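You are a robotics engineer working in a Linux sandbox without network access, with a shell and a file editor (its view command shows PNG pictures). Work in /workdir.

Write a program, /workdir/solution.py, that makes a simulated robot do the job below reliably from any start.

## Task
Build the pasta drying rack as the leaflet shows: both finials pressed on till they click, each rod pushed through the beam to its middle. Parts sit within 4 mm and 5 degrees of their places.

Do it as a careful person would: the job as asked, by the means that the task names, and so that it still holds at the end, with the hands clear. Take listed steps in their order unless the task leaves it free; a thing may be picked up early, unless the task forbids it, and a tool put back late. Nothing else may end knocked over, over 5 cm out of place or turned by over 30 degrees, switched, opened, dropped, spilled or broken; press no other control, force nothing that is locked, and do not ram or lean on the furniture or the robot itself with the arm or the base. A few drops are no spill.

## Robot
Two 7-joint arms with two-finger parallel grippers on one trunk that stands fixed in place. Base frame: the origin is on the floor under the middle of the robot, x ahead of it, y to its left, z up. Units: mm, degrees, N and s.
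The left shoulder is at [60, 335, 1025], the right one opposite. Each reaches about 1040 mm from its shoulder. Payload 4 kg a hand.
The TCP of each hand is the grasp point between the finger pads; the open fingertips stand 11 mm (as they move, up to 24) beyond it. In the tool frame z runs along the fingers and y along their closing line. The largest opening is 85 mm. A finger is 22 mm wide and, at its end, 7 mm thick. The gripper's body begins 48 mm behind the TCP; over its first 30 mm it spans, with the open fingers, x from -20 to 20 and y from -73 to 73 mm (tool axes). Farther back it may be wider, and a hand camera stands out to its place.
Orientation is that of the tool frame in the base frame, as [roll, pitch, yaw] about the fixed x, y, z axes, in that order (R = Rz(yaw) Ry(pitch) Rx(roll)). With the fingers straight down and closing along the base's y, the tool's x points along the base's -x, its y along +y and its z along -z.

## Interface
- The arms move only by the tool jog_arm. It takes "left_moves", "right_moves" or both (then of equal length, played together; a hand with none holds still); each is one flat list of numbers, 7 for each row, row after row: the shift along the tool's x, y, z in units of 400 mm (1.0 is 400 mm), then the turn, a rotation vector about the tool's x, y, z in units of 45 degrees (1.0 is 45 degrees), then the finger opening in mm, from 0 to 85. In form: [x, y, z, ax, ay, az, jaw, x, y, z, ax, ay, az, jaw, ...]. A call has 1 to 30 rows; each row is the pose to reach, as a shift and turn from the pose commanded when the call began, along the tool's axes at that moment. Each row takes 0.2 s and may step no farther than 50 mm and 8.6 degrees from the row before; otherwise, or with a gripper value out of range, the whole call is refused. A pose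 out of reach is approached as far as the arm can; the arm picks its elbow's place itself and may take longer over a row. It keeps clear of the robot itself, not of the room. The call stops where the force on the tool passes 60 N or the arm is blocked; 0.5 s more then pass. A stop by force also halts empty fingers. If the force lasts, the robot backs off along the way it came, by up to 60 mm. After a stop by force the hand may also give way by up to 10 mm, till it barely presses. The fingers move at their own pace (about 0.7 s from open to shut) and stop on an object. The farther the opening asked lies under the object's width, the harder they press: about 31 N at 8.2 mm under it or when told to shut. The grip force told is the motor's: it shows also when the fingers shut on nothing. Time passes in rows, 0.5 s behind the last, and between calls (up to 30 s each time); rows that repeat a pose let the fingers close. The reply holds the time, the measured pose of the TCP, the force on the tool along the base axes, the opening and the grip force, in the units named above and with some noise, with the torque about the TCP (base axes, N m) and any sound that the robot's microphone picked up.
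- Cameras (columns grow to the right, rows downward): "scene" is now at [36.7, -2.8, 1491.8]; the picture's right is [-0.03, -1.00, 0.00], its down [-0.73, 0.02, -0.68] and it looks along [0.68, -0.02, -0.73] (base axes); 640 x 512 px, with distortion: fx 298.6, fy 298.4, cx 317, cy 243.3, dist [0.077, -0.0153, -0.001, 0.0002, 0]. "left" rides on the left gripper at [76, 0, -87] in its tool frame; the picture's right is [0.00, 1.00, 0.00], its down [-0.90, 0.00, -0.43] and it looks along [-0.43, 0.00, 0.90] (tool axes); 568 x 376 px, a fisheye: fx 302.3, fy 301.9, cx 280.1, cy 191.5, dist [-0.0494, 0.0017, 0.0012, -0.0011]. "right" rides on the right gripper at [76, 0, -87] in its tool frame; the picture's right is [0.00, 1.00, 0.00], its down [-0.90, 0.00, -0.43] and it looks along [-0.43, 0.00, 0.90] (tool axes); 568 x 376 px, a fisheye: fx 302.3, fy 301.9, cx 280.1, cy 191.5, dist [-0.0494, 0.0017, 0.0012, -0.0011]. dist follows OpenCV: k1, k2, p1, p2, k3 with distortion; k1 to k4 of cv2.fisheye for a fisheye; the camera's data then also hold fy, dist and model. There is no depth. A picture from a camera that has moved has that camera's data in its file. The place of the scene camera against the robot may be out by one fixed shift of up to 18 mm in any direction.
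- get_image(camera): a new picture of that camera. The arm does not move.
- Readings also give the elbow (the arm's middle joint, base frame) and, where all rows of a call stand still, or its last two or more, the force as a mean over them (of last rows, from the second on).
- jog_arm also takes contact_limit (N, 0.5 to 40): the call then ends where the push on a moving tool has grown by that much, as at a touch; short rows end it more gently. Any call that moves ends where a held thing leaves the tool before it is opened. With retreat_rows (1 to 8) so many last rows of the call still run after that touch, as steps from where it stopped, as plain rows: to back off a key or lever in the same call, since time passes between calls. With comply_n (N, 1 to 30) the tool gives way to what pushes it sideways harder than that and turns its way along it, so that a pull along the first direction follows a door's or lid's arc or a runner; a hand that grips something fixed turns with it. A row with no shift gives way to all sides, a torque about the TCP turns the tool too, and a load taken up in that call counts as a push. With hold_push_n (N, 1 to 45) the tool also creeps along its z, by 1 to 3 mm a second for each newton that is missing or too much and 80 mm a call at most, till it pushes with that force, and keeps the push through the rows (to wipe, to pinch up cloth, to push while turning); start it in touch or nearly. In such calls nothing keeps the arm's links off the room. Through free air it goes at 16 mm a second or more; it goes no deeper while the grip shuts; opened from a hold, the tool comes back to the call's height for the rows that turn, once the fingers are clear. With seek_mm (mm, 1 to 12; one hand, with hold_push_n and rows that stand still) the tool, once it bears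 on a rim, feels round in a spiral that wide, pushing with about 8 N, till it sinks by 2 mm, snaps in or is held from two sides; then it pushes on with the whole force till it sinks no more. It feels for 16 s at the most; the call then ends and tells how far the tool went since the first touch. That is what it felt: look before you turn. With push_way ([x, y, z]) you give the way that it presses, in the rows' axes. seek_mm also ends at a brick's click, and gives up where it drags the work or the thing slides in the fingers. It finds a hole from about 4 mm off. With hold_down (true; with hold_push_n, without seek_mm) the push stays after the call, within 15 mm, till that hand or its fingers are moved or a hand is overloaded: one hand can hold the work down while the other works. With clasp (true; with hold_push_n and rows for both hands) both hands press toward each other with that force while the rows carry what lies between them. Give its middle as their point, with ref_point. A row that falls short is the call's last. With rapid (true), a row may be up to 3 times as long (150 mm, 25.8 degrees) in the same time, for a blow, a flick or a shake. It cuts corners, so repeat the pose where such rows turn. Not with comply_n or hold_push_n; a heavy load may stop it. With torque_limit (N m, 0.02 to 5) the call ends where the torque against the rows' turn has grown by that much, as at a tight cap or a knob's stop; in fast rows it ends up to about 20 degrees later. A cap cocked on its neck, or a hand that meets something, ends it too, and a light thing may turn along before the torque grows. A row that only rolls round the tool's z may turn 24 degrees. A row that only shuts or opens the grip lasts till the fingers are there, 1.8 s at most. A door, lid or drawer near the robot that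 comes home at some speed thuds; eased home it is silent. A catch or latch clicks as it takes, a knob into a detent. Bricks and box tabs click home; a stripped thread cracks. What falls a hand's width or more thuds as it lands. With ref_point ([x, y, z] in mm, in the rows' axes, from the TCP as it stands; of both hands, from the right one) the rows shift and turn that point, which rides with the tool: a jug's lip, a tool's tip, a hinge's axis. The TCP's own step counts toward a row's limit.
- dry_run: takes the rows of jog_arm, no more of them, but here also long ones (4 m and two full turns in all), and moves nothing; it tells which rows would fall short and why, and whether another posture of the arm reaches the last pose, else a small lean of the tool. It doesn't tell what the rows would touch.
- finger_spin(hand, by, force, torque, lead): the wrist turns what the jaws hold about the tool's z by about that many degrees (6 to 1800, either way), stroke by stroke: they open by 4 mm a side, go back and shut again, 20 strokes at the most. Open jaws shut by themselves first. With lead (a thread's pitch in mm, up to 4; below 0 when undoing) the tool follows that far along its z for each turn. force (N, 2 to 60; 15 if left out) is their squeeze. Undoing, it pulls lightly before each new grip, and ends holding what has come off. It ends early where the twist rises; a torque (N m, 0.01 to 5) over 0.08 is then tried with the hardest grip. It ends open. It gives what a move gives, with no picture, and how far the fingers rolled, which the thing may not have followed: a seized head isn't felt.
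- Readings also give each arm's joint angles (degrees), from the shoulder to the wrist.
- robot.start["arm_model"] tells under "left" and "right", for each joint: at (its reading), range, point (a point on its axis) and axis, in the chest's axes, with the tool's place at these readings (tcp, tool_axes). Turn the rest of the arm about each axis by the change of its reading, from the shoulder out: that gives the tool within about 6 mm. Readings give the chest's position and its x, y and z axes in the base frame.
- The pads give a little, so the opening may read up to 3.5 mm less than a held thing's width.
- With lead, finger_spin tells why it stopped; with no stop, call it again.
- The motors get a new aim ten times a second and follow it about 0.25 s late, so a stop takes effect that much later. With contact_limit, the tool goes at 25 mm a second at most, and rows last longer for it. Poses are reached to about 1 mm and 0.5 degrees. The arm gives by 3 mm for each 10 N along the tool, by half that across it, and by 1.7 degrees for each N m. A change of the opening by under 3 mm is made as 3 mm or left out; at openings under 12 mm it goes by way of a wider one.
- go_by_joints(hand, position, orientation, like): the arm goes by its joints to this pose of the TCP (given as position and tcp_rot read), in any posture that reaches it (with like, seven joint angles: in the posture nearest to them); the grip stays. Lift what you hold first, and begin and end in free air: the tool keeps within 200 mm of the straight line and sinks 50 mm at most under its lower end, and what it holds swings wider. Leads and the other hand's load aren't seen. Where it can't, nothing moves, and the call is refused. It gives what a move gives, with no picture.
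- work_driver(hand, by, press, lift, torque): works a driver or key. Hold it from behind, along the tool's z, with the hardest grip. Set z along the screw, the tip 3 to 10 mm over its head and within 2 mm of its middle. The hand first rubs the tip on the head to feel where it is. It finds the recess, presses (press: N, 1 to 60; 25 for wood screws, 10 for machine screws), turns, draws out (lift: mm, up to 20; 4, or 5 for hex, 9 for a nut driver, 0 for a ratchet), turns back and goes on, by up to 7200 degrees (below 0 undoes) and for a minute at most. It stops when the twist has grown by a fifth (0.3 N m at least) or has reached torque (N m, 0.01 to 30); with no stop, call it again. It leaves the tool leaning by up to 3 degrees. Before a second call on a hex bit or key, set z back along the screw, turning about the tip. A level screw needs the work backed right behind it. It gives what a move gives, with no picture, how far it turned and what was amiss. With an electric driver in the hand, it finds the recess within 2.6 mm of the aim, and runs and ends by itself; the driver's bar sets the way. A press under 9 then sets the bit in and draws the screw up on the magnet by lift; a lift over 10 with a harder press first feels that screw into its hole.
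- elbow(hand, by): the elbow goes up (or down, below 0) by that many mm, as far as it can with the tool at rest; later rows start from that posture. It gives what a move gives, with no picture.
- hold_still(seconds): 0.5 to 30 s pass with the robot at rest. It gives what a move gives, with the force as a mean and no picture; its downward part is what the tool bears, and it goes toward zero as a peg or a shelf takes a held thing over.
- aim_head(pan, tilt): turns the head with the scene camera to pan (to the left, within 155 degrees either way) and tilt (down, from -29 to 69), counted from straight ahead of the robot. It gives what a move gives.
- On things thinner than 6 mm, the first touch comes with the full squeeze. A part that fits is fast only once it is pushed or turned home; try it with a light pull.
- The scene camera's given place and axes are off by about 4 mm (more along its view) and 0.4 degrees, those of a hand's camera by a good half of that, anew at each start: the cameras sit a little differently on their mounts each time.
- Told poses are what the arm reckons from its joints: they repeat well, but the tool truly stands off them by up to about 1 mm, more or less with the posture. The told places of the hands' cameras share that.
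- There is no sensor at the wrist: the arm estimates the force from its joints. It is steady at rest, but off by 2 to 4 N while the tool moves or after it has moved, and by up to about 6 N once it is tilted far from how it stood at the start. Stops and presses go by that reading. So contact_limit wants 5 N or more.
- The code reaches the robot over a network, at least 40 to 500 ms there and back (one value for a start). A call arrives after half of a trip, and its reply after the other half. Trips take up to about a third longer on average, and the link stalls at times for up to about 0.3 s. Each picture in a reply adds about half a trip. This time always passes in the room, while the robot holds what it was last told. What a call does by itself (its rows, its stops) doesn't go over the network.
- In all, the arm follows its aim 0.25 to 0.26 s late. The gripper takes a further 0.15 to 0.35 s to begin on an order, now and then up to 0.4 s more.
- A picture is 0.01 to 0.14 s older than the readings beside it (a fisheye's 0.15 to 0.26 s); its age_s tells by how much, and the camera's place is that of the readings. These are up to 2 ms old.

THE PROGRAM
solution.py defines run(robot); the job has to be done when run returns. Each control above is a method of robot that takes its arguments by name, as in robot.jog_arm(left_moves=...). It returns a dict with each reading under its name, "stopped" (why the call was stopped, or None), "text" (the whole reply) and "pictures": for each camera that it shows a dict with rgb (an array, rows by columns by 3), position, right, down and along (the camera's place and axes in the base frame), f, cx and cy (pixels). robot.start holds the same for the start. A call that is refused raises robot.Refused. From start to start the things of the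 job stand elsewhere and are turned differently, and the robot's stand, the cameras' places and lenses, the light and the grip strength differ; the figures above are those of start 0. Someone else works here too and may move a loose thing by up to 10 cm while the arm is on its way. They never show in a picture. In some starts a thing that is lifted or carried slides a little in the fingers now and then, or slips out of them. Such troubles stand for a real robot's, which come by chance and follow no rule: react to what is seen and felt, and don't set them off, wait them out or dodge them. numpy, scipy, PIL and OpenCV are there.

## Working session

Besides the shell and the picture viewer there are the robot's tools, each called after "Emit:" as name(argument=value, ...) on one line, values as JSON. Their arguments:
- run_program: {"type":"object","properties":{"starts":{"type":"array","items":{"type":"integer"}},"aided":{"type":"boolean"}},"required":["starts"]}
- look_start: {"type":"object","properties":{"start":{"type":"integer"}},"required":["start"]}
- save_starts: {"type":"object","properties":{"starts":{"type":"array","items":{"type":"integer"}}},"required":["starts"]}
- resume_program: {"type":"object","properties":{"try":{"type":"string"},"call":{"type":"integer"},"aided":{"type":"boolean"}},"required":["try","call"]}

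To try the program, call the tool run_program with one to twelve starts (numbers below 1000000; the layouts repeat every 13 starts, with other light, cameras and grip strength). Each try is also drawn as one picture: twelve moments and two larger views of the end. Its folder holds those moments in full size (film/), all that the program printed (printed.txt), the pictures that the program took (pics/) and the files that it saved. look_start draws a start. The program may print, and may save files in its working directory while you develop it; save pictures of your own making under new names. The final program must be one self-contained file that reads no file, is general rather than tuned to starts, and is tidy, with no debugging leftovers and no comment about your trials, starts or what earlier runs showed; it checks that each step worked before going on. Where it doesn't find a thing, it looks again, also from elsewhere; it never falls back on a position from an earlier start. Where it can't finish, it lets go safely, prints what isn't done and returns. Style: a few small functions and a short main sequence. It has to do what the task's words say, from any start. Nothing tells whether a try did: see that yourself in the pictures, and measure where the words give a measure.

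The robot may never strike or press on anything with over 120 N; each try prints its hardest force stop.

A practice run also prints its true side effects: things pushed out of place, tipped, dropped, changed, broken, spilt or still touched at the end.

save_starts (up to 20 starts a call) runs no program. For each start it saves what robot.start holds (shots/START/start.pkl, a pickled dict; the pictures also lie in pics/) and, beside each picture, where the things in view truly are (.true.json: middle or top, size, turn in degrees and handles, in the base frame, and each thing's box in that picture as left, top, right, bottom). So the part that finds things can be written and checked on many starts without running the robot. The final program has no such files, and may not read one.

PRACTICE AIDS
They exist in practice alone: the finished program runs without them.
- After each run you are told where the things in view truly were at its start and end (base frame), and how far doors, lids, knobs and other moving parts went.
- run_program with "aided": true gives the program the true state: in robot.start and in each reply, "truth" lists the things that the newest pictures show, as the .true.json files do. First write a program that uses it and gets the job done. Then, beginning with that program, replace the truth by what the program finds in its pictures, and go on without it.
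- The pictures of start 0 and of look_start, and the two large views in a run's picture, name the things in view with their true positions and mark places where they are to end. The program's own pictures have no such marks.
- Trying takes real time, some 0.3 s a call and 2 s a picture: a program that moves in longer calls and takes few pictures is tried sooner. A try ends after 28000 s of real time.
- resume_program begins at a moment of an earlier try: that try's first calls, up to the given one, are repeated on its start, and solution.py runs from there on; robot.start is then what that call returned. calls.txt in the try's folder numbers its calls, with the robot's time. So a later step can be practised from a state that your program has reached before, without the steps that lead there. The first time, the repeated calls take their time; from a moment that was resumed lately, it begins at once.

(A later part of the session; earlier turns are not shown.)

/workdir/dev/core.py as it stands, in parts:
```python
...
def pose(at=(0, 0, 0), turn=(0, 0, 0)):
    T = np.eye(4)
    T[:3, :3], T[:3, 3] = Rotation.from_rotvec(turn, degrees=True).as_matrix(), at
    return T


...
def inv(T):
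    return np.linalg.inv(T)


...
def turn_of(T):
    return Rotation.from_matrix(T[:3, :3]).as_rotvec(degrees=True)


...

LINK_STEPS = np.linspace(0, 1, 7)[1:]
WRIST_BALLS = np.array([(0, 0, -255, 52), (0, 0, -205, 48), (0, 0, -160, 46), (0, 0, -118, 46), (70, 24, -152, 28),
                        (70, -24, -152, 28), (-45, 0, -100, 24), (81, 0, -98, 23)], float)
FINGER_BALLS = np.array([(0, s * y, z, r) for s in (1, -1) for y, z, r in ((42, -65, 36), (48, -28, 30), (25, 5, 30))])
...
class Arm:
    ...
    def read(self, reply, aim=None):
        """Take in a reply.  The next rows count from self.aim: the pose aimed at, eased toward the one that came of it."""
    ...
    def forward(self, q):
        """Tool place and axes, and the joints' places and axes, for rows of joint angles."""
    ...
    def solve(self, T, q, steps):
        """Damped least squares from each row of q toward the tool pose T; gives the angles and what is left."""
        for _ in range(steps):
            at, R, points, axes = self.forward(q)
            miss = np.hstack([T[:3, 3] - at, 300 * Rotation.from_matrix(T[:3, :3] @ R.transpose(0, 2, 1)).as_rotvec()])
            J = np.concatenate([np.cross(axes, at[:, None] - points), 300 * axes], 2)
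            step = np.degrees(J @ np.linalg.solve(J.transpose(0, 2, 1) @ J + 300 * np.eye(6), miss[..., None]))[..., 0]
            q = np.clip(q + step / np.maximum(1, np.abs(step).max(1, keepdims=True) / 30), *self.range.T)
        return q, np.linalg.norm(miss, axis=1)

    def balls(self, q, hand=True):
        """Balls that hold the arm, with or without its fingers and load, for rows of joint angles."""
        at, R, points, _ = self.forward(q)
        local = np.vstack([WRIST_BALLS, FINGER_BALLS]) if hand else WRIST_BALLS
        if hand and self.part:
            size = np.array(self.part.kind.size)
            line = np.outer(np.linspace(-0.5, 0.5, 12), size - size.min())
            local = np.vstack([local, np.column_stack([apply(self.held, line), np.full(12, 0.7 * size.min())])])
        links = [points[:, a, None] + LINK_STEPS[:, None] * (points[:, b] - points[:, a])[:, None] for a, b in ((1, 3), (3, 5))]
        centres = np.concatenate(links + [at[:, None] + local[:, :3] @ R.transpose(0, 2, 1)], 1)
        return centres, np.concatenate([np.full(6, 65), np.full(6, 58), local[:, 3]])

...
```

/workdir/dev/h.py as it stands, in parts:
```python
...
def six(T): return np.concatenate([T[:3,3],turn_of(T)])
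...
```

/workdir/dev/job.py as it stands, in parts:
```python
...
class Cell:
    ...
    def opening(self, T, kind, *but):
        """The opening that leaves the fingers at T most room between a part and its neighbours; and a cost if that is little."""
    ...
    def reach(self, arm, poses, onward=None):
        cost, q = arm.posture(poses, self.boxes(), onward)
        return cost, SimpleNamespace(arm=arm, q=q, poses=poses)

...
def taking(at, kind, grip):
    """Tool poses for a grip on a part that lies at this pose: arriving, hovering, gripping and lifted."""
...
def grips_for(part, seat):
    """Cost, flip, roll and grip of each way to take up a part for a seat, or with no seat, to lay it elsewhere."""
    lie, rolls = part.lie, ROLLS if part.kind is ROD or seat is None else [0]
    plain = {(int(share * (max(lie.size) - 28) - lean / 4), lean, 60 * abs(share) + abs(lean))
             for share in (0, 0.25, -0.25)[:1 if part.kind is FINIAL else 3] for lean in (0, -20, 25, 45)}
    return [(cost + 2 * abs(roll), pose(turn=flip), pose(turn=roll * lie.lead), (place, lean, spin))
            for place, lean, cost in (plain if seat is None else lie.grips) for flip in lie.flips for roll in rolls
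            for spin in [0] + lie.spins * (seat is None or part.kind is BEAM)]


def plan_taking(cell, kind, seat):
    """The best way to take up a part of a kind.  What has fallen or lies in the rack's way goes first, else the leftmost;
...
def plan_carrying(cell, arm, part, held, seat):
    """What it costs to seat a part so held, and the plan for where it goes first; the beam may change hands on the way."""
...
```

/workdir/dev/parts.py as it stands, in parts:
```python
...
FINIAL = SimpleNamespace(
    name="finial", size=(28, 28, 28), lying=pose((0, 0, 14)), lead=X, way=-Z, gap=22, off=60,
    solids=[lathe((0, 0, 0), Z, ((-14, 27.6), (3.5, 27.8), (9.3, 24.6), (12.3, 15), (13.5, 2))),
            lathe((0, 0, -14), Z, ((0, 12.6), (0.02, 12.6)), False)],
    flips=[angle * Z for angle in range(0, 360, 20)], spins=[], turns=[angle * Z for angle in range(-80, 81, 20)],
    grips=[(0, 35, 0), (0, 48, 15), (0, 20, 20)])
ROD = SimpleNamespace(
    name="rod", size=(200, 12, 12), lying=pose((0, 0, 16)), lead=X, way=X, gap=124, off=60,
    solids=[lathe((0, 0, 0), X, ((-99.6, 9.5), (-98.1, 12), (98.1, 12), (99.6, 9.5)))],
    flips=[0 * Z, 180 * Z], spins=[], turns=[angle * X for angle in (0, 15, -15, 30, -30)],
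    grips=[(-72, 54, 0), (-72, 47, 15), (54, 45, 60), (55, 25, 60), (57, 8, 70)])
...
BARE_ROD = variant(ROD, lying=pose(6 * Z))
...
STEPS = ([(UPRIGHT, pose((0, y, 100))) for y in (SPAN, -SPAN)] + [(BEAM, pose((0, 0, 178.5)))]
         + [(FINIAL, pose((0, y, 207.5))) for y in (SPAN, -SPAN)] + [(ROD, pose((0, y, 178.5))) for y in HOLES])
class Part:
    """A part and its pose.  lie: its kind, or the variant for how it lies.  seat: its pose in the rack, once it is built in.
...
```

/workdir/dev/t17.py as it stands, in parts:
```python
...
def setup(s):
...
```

```bash
cd /workdir; sed -n '/^def refine/,$p' dev/vision.py
```

```text
def refine(view, part, doubt):
    """Fit a loose part to a picture as it is thought to lie, and with some doubt in each other way that it may lie.
    The best is kept; gives the share of its edges that match."""
    ground = frame((*part.pose[:2, 3], TABLE_Z), Z, part.pose[:3, :3] @ part.lie.lying[0, :3])
    others, fits = [other for other in view.parts if other is not part], []
    guesses = [(0, part.lie, part.pose, LYING), (doubt + 0.07, part.lie, part.pose, ASKEW)]
    guesses += [(doubt, lie, settled(lie, ground @ T, others), TURNED) for lie, T in [(part.kind, pose()), *LOOK_ALIKES[part.kind.name]]]
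    for handicap, lie, part.pose, slack in guesses:
        move, share = view.fit([part], slack)
        fits.append(((share + view.closeness(part, move)) / 2 - handicap, share, lie, move @ part.pose))
    _, share, part.lie, part.pose = max(fits, key=lambda fit: fit[0])
    return share


def borne_out(views, part, doubt):
    """Fit a part to the view that shows most of it; gives the share of its edges that match."""
    view = max(views, key=lambda view: len(view.outline([part])[0]) / np.linalg.norm((view.pose - part.pose)[:3, 3]))
    return refine(view, part, doubt) * (len(view.outline([part])[0]) > max(part.kind.size) / 4)


def table_map(table, height):
    return apply(table, grid(np.arange(0, 650, CELL), np.arange(0, 1200, CELL), TABLE_Z + height))


def match(image, pattern):
    """The mean of image times pattern, with the pattern laid on each place; both may be complex."""
    return signal.correlate(image, pattern / np.abs(pattern).sum(), "same", "fft").real


def candidates(table, kind, rate, least):
    """Likely parts of a kind with their scores, best first.  rate: how well a footprint suits each place on the table's map."""
    half, yaws = int(max(kind.size) / 2 / CELL) + 10, range(0, 360 if kind is UPRIGHT else 180, 3)
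    scores = [rate(footprint(kind, pose((half * CELL, half * CELL, 0), yaw * Z) @ kind.lying, (2 * half + 1,) * 2)) for yaw in yaws]
    score, best = np.max(scores, 0), np.argmax(scores, 0)
    while score.max() > least:
        cell = np.unravel_index(score.argmax(), score.shape)
        T = pose((cell[0] * CELL, cell[1] * CELL, TABLE_Z), yaws[best[cell]] * Z) @ kind.lying
        yield score[cell], Part(kind, table @ T)
        score[ndimage.binary_dilation(footprint(kind, T, score.shape), iterations=5)] = 0


def search(views, table, kind, known):
    """Parts of a kind that stand out from the table by their colour, apart from the known ones."""
    image = colour_map(views, table_map(table, kind.lying[2, 3] + min(kind.size) / 4), kind is FINIAL)
    for part in known:
        if part.pose[2, 3] < TABLE_Z + 40:
            image[ndimage.binary_dilation(footprint(part.kind, inv(table) @ part.pose, image.shape), iterations=2)] = 0

    def rate(inside):
        return match(image, inside) - match(image, np.abs(ndimage.distance_transform_edt(~inside) - 4) < 2.1)

    yield from (part for _, part in islice(candidates(table, kind, rate, 0.35), 13) if borne_out(views, part, 0.1) > 0.7)


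def search_fallen(views, table, kind, known):
    """A part that lies on or against the known ones, or over the table's edge: by the edges that they do not account for."""
    blanked, wider, found = [view.without(known) for view in views], table @ pose(-40 * CELL * X), []
    for height in (27, 14, 0):
        plane = table_map(wider, height + min(kind.size) - 3)
        image, edges = colour_map(views, plane, kind is FINIAL), edge_map(blanked, plane)

        def rate(inside):
            rim = slopes(ndimage.gaussian_filter(60.0 * inside, 0.7)[..., None])
            return match(image, inside) * match(edges, rim) * (np.arange(len(image)) > 40)[:, None]

        for score, part in islice(candidates(wider, kind, rate, 0.2), 4):
            part.pose = pose(height * Z) @ part.pose
            share = borne_out(blanked, part, -0.04)
            found += [(score + share, part)] * bool(share > 0.55)
    if found:
        yield max(found, key=lambda pair: pair[0])[1]
```

```bash
cd /workdir/dev; cat > t68.py <<'E'
from t17 import *
def state(s,n,rods):
    c=setup(s); c.loose=[]
    for kind,seat in STEPS[:n]: c.built.append(Part(kind,c.rack@seat,seat))
    for T,lie in rods:
        p=Part(ROD,c.rack@T); p.lie=lie; c.loose.append(p)
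    return c
if __name__=='__main__':
  c=state(8,12,[(pose((4,181.3,-7.5)),BARE_ROD)]); p=c.loose[0]; print(six(p.pose))
  for seat in (STEPS[12][1],None):
    pl=plan_taking(c,ROD,seat); print(pl and (pl.arm.side,pl.grip))
    for cost,flip,roll,grip in sorted(grips_for(p,seat),key=lambda g:g[0]):
        poses=taking(p.pose@flip@roll,p.lie,grip); cr=c.opening(poses[2],ROD,p)[1]
        if cr<np.inf:
            held=inv(poses[2])@p.pose@flip@roll
            print(grip,turn_of(flip),turn_of(roll),'%.0f'%cr,[('%.0f'%c.reach(a,poses)[0],'%.0f'%plan_carrying(c,a,p,held,seat)[0]) for a in c.arms])
E
python t68.py | head -50
```

```text
[798.33 188.73 746.     0.     0.    11.  ]
None
None
```

```bash
cd /workdir/dev; python - <<'E'
def sub(f,a,b):
    s=open(f).read(); assert s.count(a)==1,(f,a,s.count(a)); open(f,'w').write(s.replace(a,b))
sub('job.py','''    plain = {(int(share * (max(lie.size) - 28) - lean / 4), lean, 60 * abs(share) + abs(lean))
             for share in (0, 0.25, -0.25)[:1 if part.kind is FINIAL else 3] for lean in (0, -20, 25, 45)}
''','''    shares = (0, 0.25, -0.25, 0.5, -0.5)[:{"finial": 1, "rod": 5}.get(lie.name, 3)]
    plain = [(int(share * (max(lie.size) - 28) - lean / 4), lean, 60 * abs(share) + abs(lean))
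             for share in shares for lean in (0, -20, 25, 45, 58)]
''')
sub('core.py','''        at, R, points, _ = self.forward(q)
        local =''','''        at, R, points, axes = self.forward(q)
        local =''')
sub('core.py','''        centres = np.concatenate(links +''','''        links[0] -= BULGE[:, None] * axes[:, 3, None]
        centres = np.concatenate(links +''')
sub('core.py','''LINK_STEPS = np.linspace(0, 1, 7)[1:]
''','''LINK_STEPS = np.linspace(0, 1, 7)[1:]
BULGE = np.array([0, 0, 0, 18, 18, 8])  # how far the upper arm stands out to one side at these steps
''')
E
cat > t69.py <<'E'
from t68 import *
rng=np.random.default_rng(int(sys.argv[1]))
def case(kind):
    u=rng.uniform
    if kind=='end':
        yaw=rng.normal(0,2); return pose((u(-110,60),rng.choice([-1,1])*(181.5+abs(yaw)),-7.5),yaw*Z),BARE_ROD
    if kind=='top': return pose((u(-50,30),u(-125,125),19.5),rng.normal(0,6)*Z),BARE_ROD
    if kind=='lean':
        x=u(-140,-65); a=np.degrees(np.arctan2(27,-55-x+100)); return pose((x,u(-125,125),-7.5+100*np.sin(np.radians(a))),rng.normal(0,6)*Z)@pose(turn=-a*Y),BARE_ROD
    if kind=='side': return pose((-61.5,u(-150,150),-7.5),90*Z),BARE_ROD
    if kind=='front':
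        yaw=u(-90,90); return pose((-62-100*np.cos(np.radians(yaw))-u(0,30),u(-250,250),-7.5),yaw*Z),BARE_ROD
for kind in sys.argv[2:]:
    out=[]
    for s in range(13):
        T,lie=case(kind); c=state(s,5,[(T,lie)]); r=''
        for n in (5,12):
            c.built=c.built[:6]+[Part(k,c.rack@seat,seat) for k,seat in STEPS[5:n]]
            seat=STEPS[n][1]; pl=plan_taking(c,ROD,seat); r+='D' if pl else 'r' if plan_taking(c,ROD,None) else '-'
        out.append(r if '-' not in r else r+'(%d:%d,%d,%d)'%(s,T[0,3],T[1,3],turn_of(T)[2]))
    print(kind,*out,flush=True)
E
(timeout 570 python t69.py 1 end top > o1.txt 2>&1 &  timeout 570 python t69.py 2 lean front > o2.txt 2>&1; wait); cat o1.txt o2.txt
```

```text
end --(0:51,-182,0) DD DD DD DD DD DD DD DD --(9:53,-183,2) DD --(11:54,-181,0) DD
top rr DD DD DD Dr DD rr DD rr DD rr DD r-(12:27,-87,7)
lean DD DD DD DD DD DD DD DD DD DD DD DD DD
front DD DD DD DD DD DD DD DD DD DD DD DD DD
```

```bash
cd /workdir && ls && ls dev && wc -l dev/core.py dev/parts.py dev/vision.py dev/job.py dev/act.py dev/dbg.py && cat dev/mk.sh
```

```text
dev
pics
runs
shots
solution.py
start0
act.py
ba.pkl
cam.py
core.py
dbg.py
e1.py
e10.py
e11.py
e12.py
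e13.py
e2.py
e3.py
e4.py
e5.py
e6.py
e7.py
e8.py
e9.py
exp.py
h.py
inj.py
job.py
kin.py
lay.py
lg.sh
lib0.py
mk.sh
mont.py
mount0.pkl
o1.txt
o2.txt
old
only.py
parts.py
pk.py
st1.py
st2.py
st3.py
st4.py
st5.py
st6.py
st7.py
st8.py
st9.py
sv.py
t1.py
t10.py
t11.py
t12.py
t13.py
t14.py
t15.py
t16.py
t17.py
t18.py
t19.py
t2.py
t20.py
t21.py
t22.py
t23.py
t24.py
t25.py
t26.py
t27.py
t28.py
t29.py
t3.py
t30.py
t31.py
t32.py
t33.py
t34.py
t35.py
t36.py
t4.py
t40.py
t41.py
t42.py
t43.py
t44.py
t45.py
t46.py
t5.py
t50.py
t51.py
t52.py
t53.py
t54.py
t55.py
t56.py
t57.py
t58.py
t59.py
t6.py
t60.py
t61.py
t62.py
t63.py
t64.py
t65.py
t66.py
t67.py
t68.py
t69.py
t7.py
t8.py
t9.py
vision.py
  300 dev/core.py
  106 dev/parts.py
  279 dev/vision.py
  273 dev/job.py
  416 dev/act.py
   98 dev/dbg.py
 1472 total
#!/bin/sh
cd /workdir/dev && cat core.py parts.py vision.py job.py act.py dbg.py ${1:+$1.py} > ../solution.py
```

```bash
cd /workdir && cat dev/core.py
```

```text
from contextlib import suppress
from copy import copy
from functools import lru_cache, partial
from itertools import islice
from types import SimpleNamespace

import cv2
import numpy as np
from scipy import ndimage, signal
from scipy.spatial import ConvexHull
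from scipy.spatial.transform import Rotation

X, Y, Z = np.eye(3)
RNG = np.random.default_rng(0)
TABLE_Z = 740.0


class Trouble(Exception):
    """A step did not come off."""


# ---------------------------------------------------------------- poses (4 x 4 matrices, mm and degrees)

def unit(v):
    return np.asarray(v, float) / np.linalg.norm(v, axis=-1, keepdims=True)


def heading(angle):
    return np.array([np.cos(np.radians(angle)), np.sin(np.radians(angle)), 0])


def pose(at=(0, 0, 0), turn=(0, 0, 0)):
    T = np.eye(4)
    T[:3, :3], T[:3, 3] = Rotation.from_rotvec(turn, degrees=True).as_matrix(), at
    return T


def frame(at, z, x):
    T, y = pose(at), unit(np.cross(z, x))
    T[:3, :3] = np.column_stack([np.cross(y, unit(z)), y, unit(z)])
    return T


def inv(T):
    return np.linalg.inv(T)


def apply(T, points):
    return np.asarray(points, float) @ T[:3, :3].T + T[:3, 3]


def turn_of(T):
    return Rotation.from_matrix(T[:3, :3]).as_rotvec(degrees=True)


def apart(A, B):
    """The distance and the angle between two poses."""
    return np.linalg.norm(A[:3, 3] - B[:3, 3]), np.linalg.norm(turn_of(inv(A) @ B))


def box(T, size):
    return inv(T), np.asarray(size, float) / 2


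def stick(a, b, width):
    return box(frame((a + b) / 2, b - a, (1, 2, 3)), (width, width, np.linalg.norm(b - a)))


def distance(points, boxes):
    """Distance of each point from each box."""
    T, half = map(np.array, zip(*boxes))
    local = (points @ T[:, :3, :3].reshape(-1, 3).T).reshape(*points.shape[:-1], -1, 3) + T[:, :3, 3]
    out = np.abs(local) - half
    return np.linalg.norm(np.maximum(out, 0), axis=-1) + np.minimum(out.max(-1), 0)


# ---------------------------------------------------------------- an arm: its model, planning and moves

LINK_STEPS = np.linspace(0, 1, 7)[1:]
BULGE = np.array([0, 0, 0, 18, 18, 8])  # how far the upper arm stands out to one side at these steps
WRIST_BALLS = np.array([(0, 0, -255, 52), (0, 0, -205, 48), (0, 0, -160, 46), (0, 0, -118, 46), (70, 24, -152, 28),
                        (70, -24, -152, 28), (-45, 0, -100, 24), (81, 0, -98, 23)], float)
FINGER_BALLS = np.array([(0, s * y, z, r) for s in (1, -1) for y, z, r in ((42, -65, 36), (48, -28, 30), (25, 5, 30))])
USUAL_ANGLES = np.transpose([(-90, 90), (0, 80), (-110, 110), (30, 130), (-170, 170), (-100, 100), (-170, 170)])


def effort(a, b):
    """How far apart postures are, the joints near the shoulder counting most."""
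    return np.linalg.norm(np.subtract(a, b) * (3, 3, 2, 2, 1, 1, 0.5), axis=-1)


def smooth(way, price, allowed):
    """Make a way through joint space shorter and cheaper, by random short cuts and bends."""
    def cost(corners, limit):
        length = (effort(corners[1:], corners[:-1]) + 15).sum()
        return length + (length < limit and sum(price(tuple(a), tuple(b)) for a, b in zip(corners, corners[1:])))

    best, idle = cost(way, np.inf), 0
    while (idle := idle + 1) < 150 and len(way) > 1:
        i, k = np.sort(RNG.choice(len(way) - 1, 2))
        a, b = (way[n] + share * (way[n + 1] - way[n]) for n, share in zip((i, k), RNG.uniform(-0.5, 1.5, 2).clip(0, 1)))
        if idle % 2 or i == k:
            a = b = allowed(a + RNG.normal(0, 8, 7) * RNG.integers(0, 2, 7))
            k = min(k, i + 1)
        trial = np.vstack([way[:i + 1], a, b, way[k + 1:]])
        trial = trial[np.append(True, effort(trial[1:], trial[:-1]) > 0.01)]
        if (new := cost(trial, best - 1)) < best - 1:
            way, best, idle = trial, new, idle * (new > 0.99 * best)
    return way


class Arm:
    """One arm.  part: what it holds, at the pose `held` in the tool frame.  stand: its posture while the other works.
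    exits: the poses by which it can back out of where it is, last first."""

    def __init__(self, robot, side):
        self.robot, self.side, self.part, self.jaw, self.exits = robot, side, None, 85.0, []
        self.clicked = self.popped = self.brushed = False
        model, chest = robot.start["arm_model"][side], np.array(robot.start["chest position"])
        self.zero, self.range = np.array(model["at"]), np.array(model["range"])
        self.points, self.axes = chest + model["point"], unit(model["axis"])
        self.tool = frame(chest + model["tcp"], model["tool_axes"][2], model["tool_axes"][0])
        self.read(robot.start)

    def read(self, reply, aim=None):
        """Take in a reply.  The next rows count from self.aim: the pose aimed at, eased toward the one that came of it."""
        at, rot, self.force, self.width, self.q = (
            np.array(reply[f"{self.side}_{key}"], float) for key in ("position", "tcp_rot", "force", "width", "joint angles"))
        self.pose, self.reply = pose(at, Rotation.from_euler("xyz", rot, degrees=True).as_rotvec(degrees=True)), reply
        self.aim = self.pose if aim is None or reply["stopped"] else aim
        miss = inv(self.aim) @ self.pose
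        if np.linalg.norm(miss[:3, 3]) < 3:
            self.aim = self.aim @ pose(miss[:3, 3] / 4, turn_of(miss) / 4)
        heard = str(reply.get("heard"))
        self.clicked = (self.clicked or "snap" in heard) and "pop" not in heard
        self.popped = self.popped or "pop" in heard
        self.brushed = self.brushed or "on something" in reply["text"]
        if self.part:
            self.part.pose = self.pose @ self.held
            if self.width < min(self.part.kind.size) - 6:
                self.part = None
                raise Trouble(f"the {self.side} hand has lost its part")

    def forward(self, q):
        """Tool place and axes, and the joints' places and axes, for rows of joint angles."""
        R, shift, points, axes = np.tile(np.eye(3), (len(q), 1, 1)), np.zeros((len(q), 3)), [], []
        for point, axis, angle in zip(self.points, self.axes, np.radians(q - self.zero).T):
            points.append(R @ point + shift)
            axes.append(R @ axis)
            R = R @ Rotation.from_rotvec(np.outer(angle, axis)).as_matrix()
            shift = points[-1] - R @ point
        return R @ self.tool[:3, 3] + shift, R @ self.tool[:3, :3], np.stack(points, 1), np.stack(axes, 1)

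    def solve(self, T, q, steps):
        """Damped least squares from each row of q toward the tool pose T; gives the angles and what is left."""
        for _ in range(steps):
            at, R, points, axes = self.forward(q)
            miss = np.hstack([T[:3, 3] - at, 300 * Rotation.from_matrix(T[:3, :3] @ R.transpose(0, 2, 1)).as_rotvec()])
            J = np.concatenate([np.cross(axes, at[:, None] - points), 300 * axes], 2)
            step = np.degrees(J @ np.linalg.solve(J.transpose(0, 2, 1) @ J + 300 * np.eye(6), miss[..., None]))[..., 0]
            q = np.clip(q + step / np.maximum(1, np.abs(step).max(1, keepdims=True) / 30), *self.range.T)
        return q, np.linalg.norm(miss, axis=1)

    def balls(self, q, hand=True):
        """Balls that hold the arm, with or without its fingers and load, for rows of joint angles."""
        at, R, points, axes = self.forward(q)
        local = np.vstack([WRIST_BALLS, FINGER_BALLS]) if hand else WRIST_BALLS
        if hand and self.part:
            size = np.array(self.part.kind.size)
            line = np.outer(np.linspace(-0.5, 0.5, 12), size - size.min())
            local = np.vstack([local, np.column_stack([apply(self.held, line), np.full(12, 0.7 * size.min())])])
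        links = [points[:, a, None] + LINK_STEPS[:, None] * (points[:, b] - points[:, a])[:, None] for a, b in ((1, 3), (3, 5))]
        links[0] -= BULGE[:, None] * axes[:, 3, None]
        centres = np.concatenate(links + [at[:, None] + local[:, :3] @ R.transpose(0, 2, 1)], 1)
        return centres, np.concatenate([np.full(6, 65), np.full(6, 58), local[:, 3]])

    def room(self, q, boxes, other, hand=True):
        """Free room in mm from the arm to each box and to the other arm in a posture, for rows of joint angles."""
        centres, radii = self.balls(q, hand)
        (others,), other_radii = self.other.balls(other[None], hand)
        between = (np.linalg.norm(centres[:, :, None] - others, axis=-1) - other_radii).min(-1) - 10
        return (np.dstack([distance(centres, boxes), between]) - radii[:, None]).min(1)

    def posture(self, poses, boxes, onward=None):
        """Cost and joint angles of the best posture at poses[0] from which straight moves reach the other poses.

        The way to it should be short and free; if a load is then to be carried to an onward posture, that way instead."""
        if not all(250 < np.linalg.norm(apply(T, -310 * Z) - self.points[1]) < 735 for T in poses):
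            return np.inf, None
        near, haste = self.q if onward is None else onward, 0.06 if onward is None and not self.part else 0.15
        first, miss = self.solve(poses[0], np.vstack([near, RNG.uniform(*USUAL_ANGLES, (70, 7))]), 22)
        first = q = first[miss < 1]
        if not len(q):
            return np.inf, None
        room, slack = self.room(q, boxes, self.other.stand).min(1), np.full(len(q), 30.0)
        for T in poses:
            q, miss = self.solve(T, q, 6)
            room = np.minimum(room, self.room(q, boxes, self.other.stand, hand=False).min(1) + 5)
            slack = np.minimum(slack, np.minimum(q - self.range[:, 0], self.range[:, 1] - q).min(1) - 99 * (miss > 1))
        cost = haste * np.abs(first - near).sum(1) + 0.1 * (30 - slack) ** 2 + 0.02 * np.maximum(45 - room, 0) ** 2
        cost += 0.03 * np.maximum(1250 - self.forward(q)[2][:, 3, 2], 0)
        between = self.room(np.linspace(near, first, 6).reshape(-1, 7), boxes, self.other.stand).min(1).reshape(6, -1)
        cost += (between[0].clip(max=10) - between.min(0)).clip(0, 60)
        cost[(slack < 10) | (room < 12)] = np.inf
        return cost.min(), first[cost.argmin()]

    def route(self, goal, boxes):
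        """Postures from here to goal, joined by free straight ways in joint space, as two random trees find them.
        Where an end is in a tight place, the room has to grow with the distance from it."""
        ends = np.array([self.q, goal])
        tight = self.room(ends, boxes, self.other.q).clip(max=10) - 4

        def probe(a, b):
            q = np.linspace(a, b, int(effort(a, b) / 5) + 2)
            need = (tight + growth * np.linalg.norm(q[:, None] - ends, axis=-1, keepdims=True)).min(1).clip(max=30)
            room = self.room(q, boxes, self.other.q)
            return q, room, (need - room).max(1).clip(0)

        def advance(a, b):
            q, _, lack = probe(a, b)
            return q[int(0.8 * (lack > 0).argmax())] if lack.any() else b

        def price(a, b):
            _, room, lack = probe(a, b)
            return 200 * lack.sum() + 0.01 * ((25 - room[1:]).clip(0) ** 2).sum()

        trees, target = ([[ends[0]]], [[ends[1]]]), ends[1]
        for attempt in range(1500):
            growth = 0.3 if attempt < 300 else 100 / attempt
            for tree in trees[::(-1) ** attempt]:
                way = tree[effort(np.array([way[-1] for way in tree]), target).argmin()]
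                aim, target = target, advance(way[-1], target)
                tree.append(way + [target])
            if target is aim:
                return smooth(np.array(trees[0][-1] + trees[1][-1][-2::-1]), lru_cache(None)(price), self.allowed)
            target = self.allowed(ends[0] + RNG.uniform() * (ends[1] - ends[0]) + RNG.normal(0, min(12 + attempt / 10, 45), 7))
        raise Trouble(f"the {self.side} arm finds no free way")

    def allowed(self, q):
        """The nearest angles that are within the joints' ranges, with the elbow bent."""
        return q.clip(self.range[:, 0] + (2, 10, 10, 28, 10, 10, 10), self.range[:, 1] - (2, 10, 10, 10, 10, 10, 10))

    def travel(self, goal, boxes):
        """Go through free air to these joint angles; where something is in the way, go back a step."""
        for attempt in range(6):
            way = self.route(goal, boxes)
            try:
                for a, b in zip(way, way[1:]):
                    pieces = int(np.abs((b - a) / (50, 50, 60, 60, 90, 70, 180)).max()) + 1 + attempt
                    for q in np.linspace(a, b, pieces + 1)[1:]:
                        before = self.q
                        if stop := self.swing(q):
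                            with suppress(self.robot.Refused):
                                self.swing(before)
                            raise Trouble(stop)
                return
            except self.robot.Refused:
                continue
        raise Trouble(f"the {self.side} arm finds no way")

    def swing(self, q):
        """One move by the joints; gives why it was stopped, if it was."""
        (at,), (R,), _, _ = self.forward(q[None])
        rot = Rotation.from_matrix(R).as_euler("xyz", degrees=True)
        self.read(self.robot.go_by_joints(hand=self.side, position=at.tolist(), orientation=rot.tolist(), like=q.tolist()))
        return self.reply["stopped"]

    def move(self, T=None, jaw=None, step=30.0, rest=0, **options):
        """Straight move to T; true if it was not stopped."""
        T = self.aim if T is None else T
        way = inv(self.aim) @ T
        row = np.concatenate([way[:3, 3] / 400, turn_of(way) / 45])
        count = int(max(np.linalg.norm(row[:3]) * 400 / step, np.linalg.norm(row[3:]) * 45 / 7)) + 1
        self.jaw = self.jaw if jaw is None else float(jaw)
        shares = np.concatenate([np.linspace(0, 1, min(count, 30 - rest) + 1)[1:], np.ones(rest)])
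        rows = [float(v) for share in shares for v in (*row * share, self.jaw)]
        self.read(self.robot.jog_arm(**{self.side + "_moves": rows}, **options), T)
        return not self.reply["stopped"]

    def go(self, T, **options):
        """A straight move that has to arrive."""
        if not self.move(T, **options) or apart(T, self.pose)[0] > 4:
            raise Trouble(f"the {self.side} hand was held up: {self.reply['stopped']}")

    def grasp(self, part, T):
        """Shut the fingers on a part for which T is the tool's pose."""
        opening = self.jaw
        self.move(jaw=0)
        if abs(self.width - min(part.kind.size)) > 4.5:
            self.release(opening)
            raise Trouble(f"the fingers missed the {part.kind.name}")
        self.part, self.held = part, inv(T) @ part.pose

    def release(self, opening):
        self.part = None
        self.move(jaw=opening)

    def back_out(self):
        while self.exits:
            self.move(self.exits.pop(), step=15)
```

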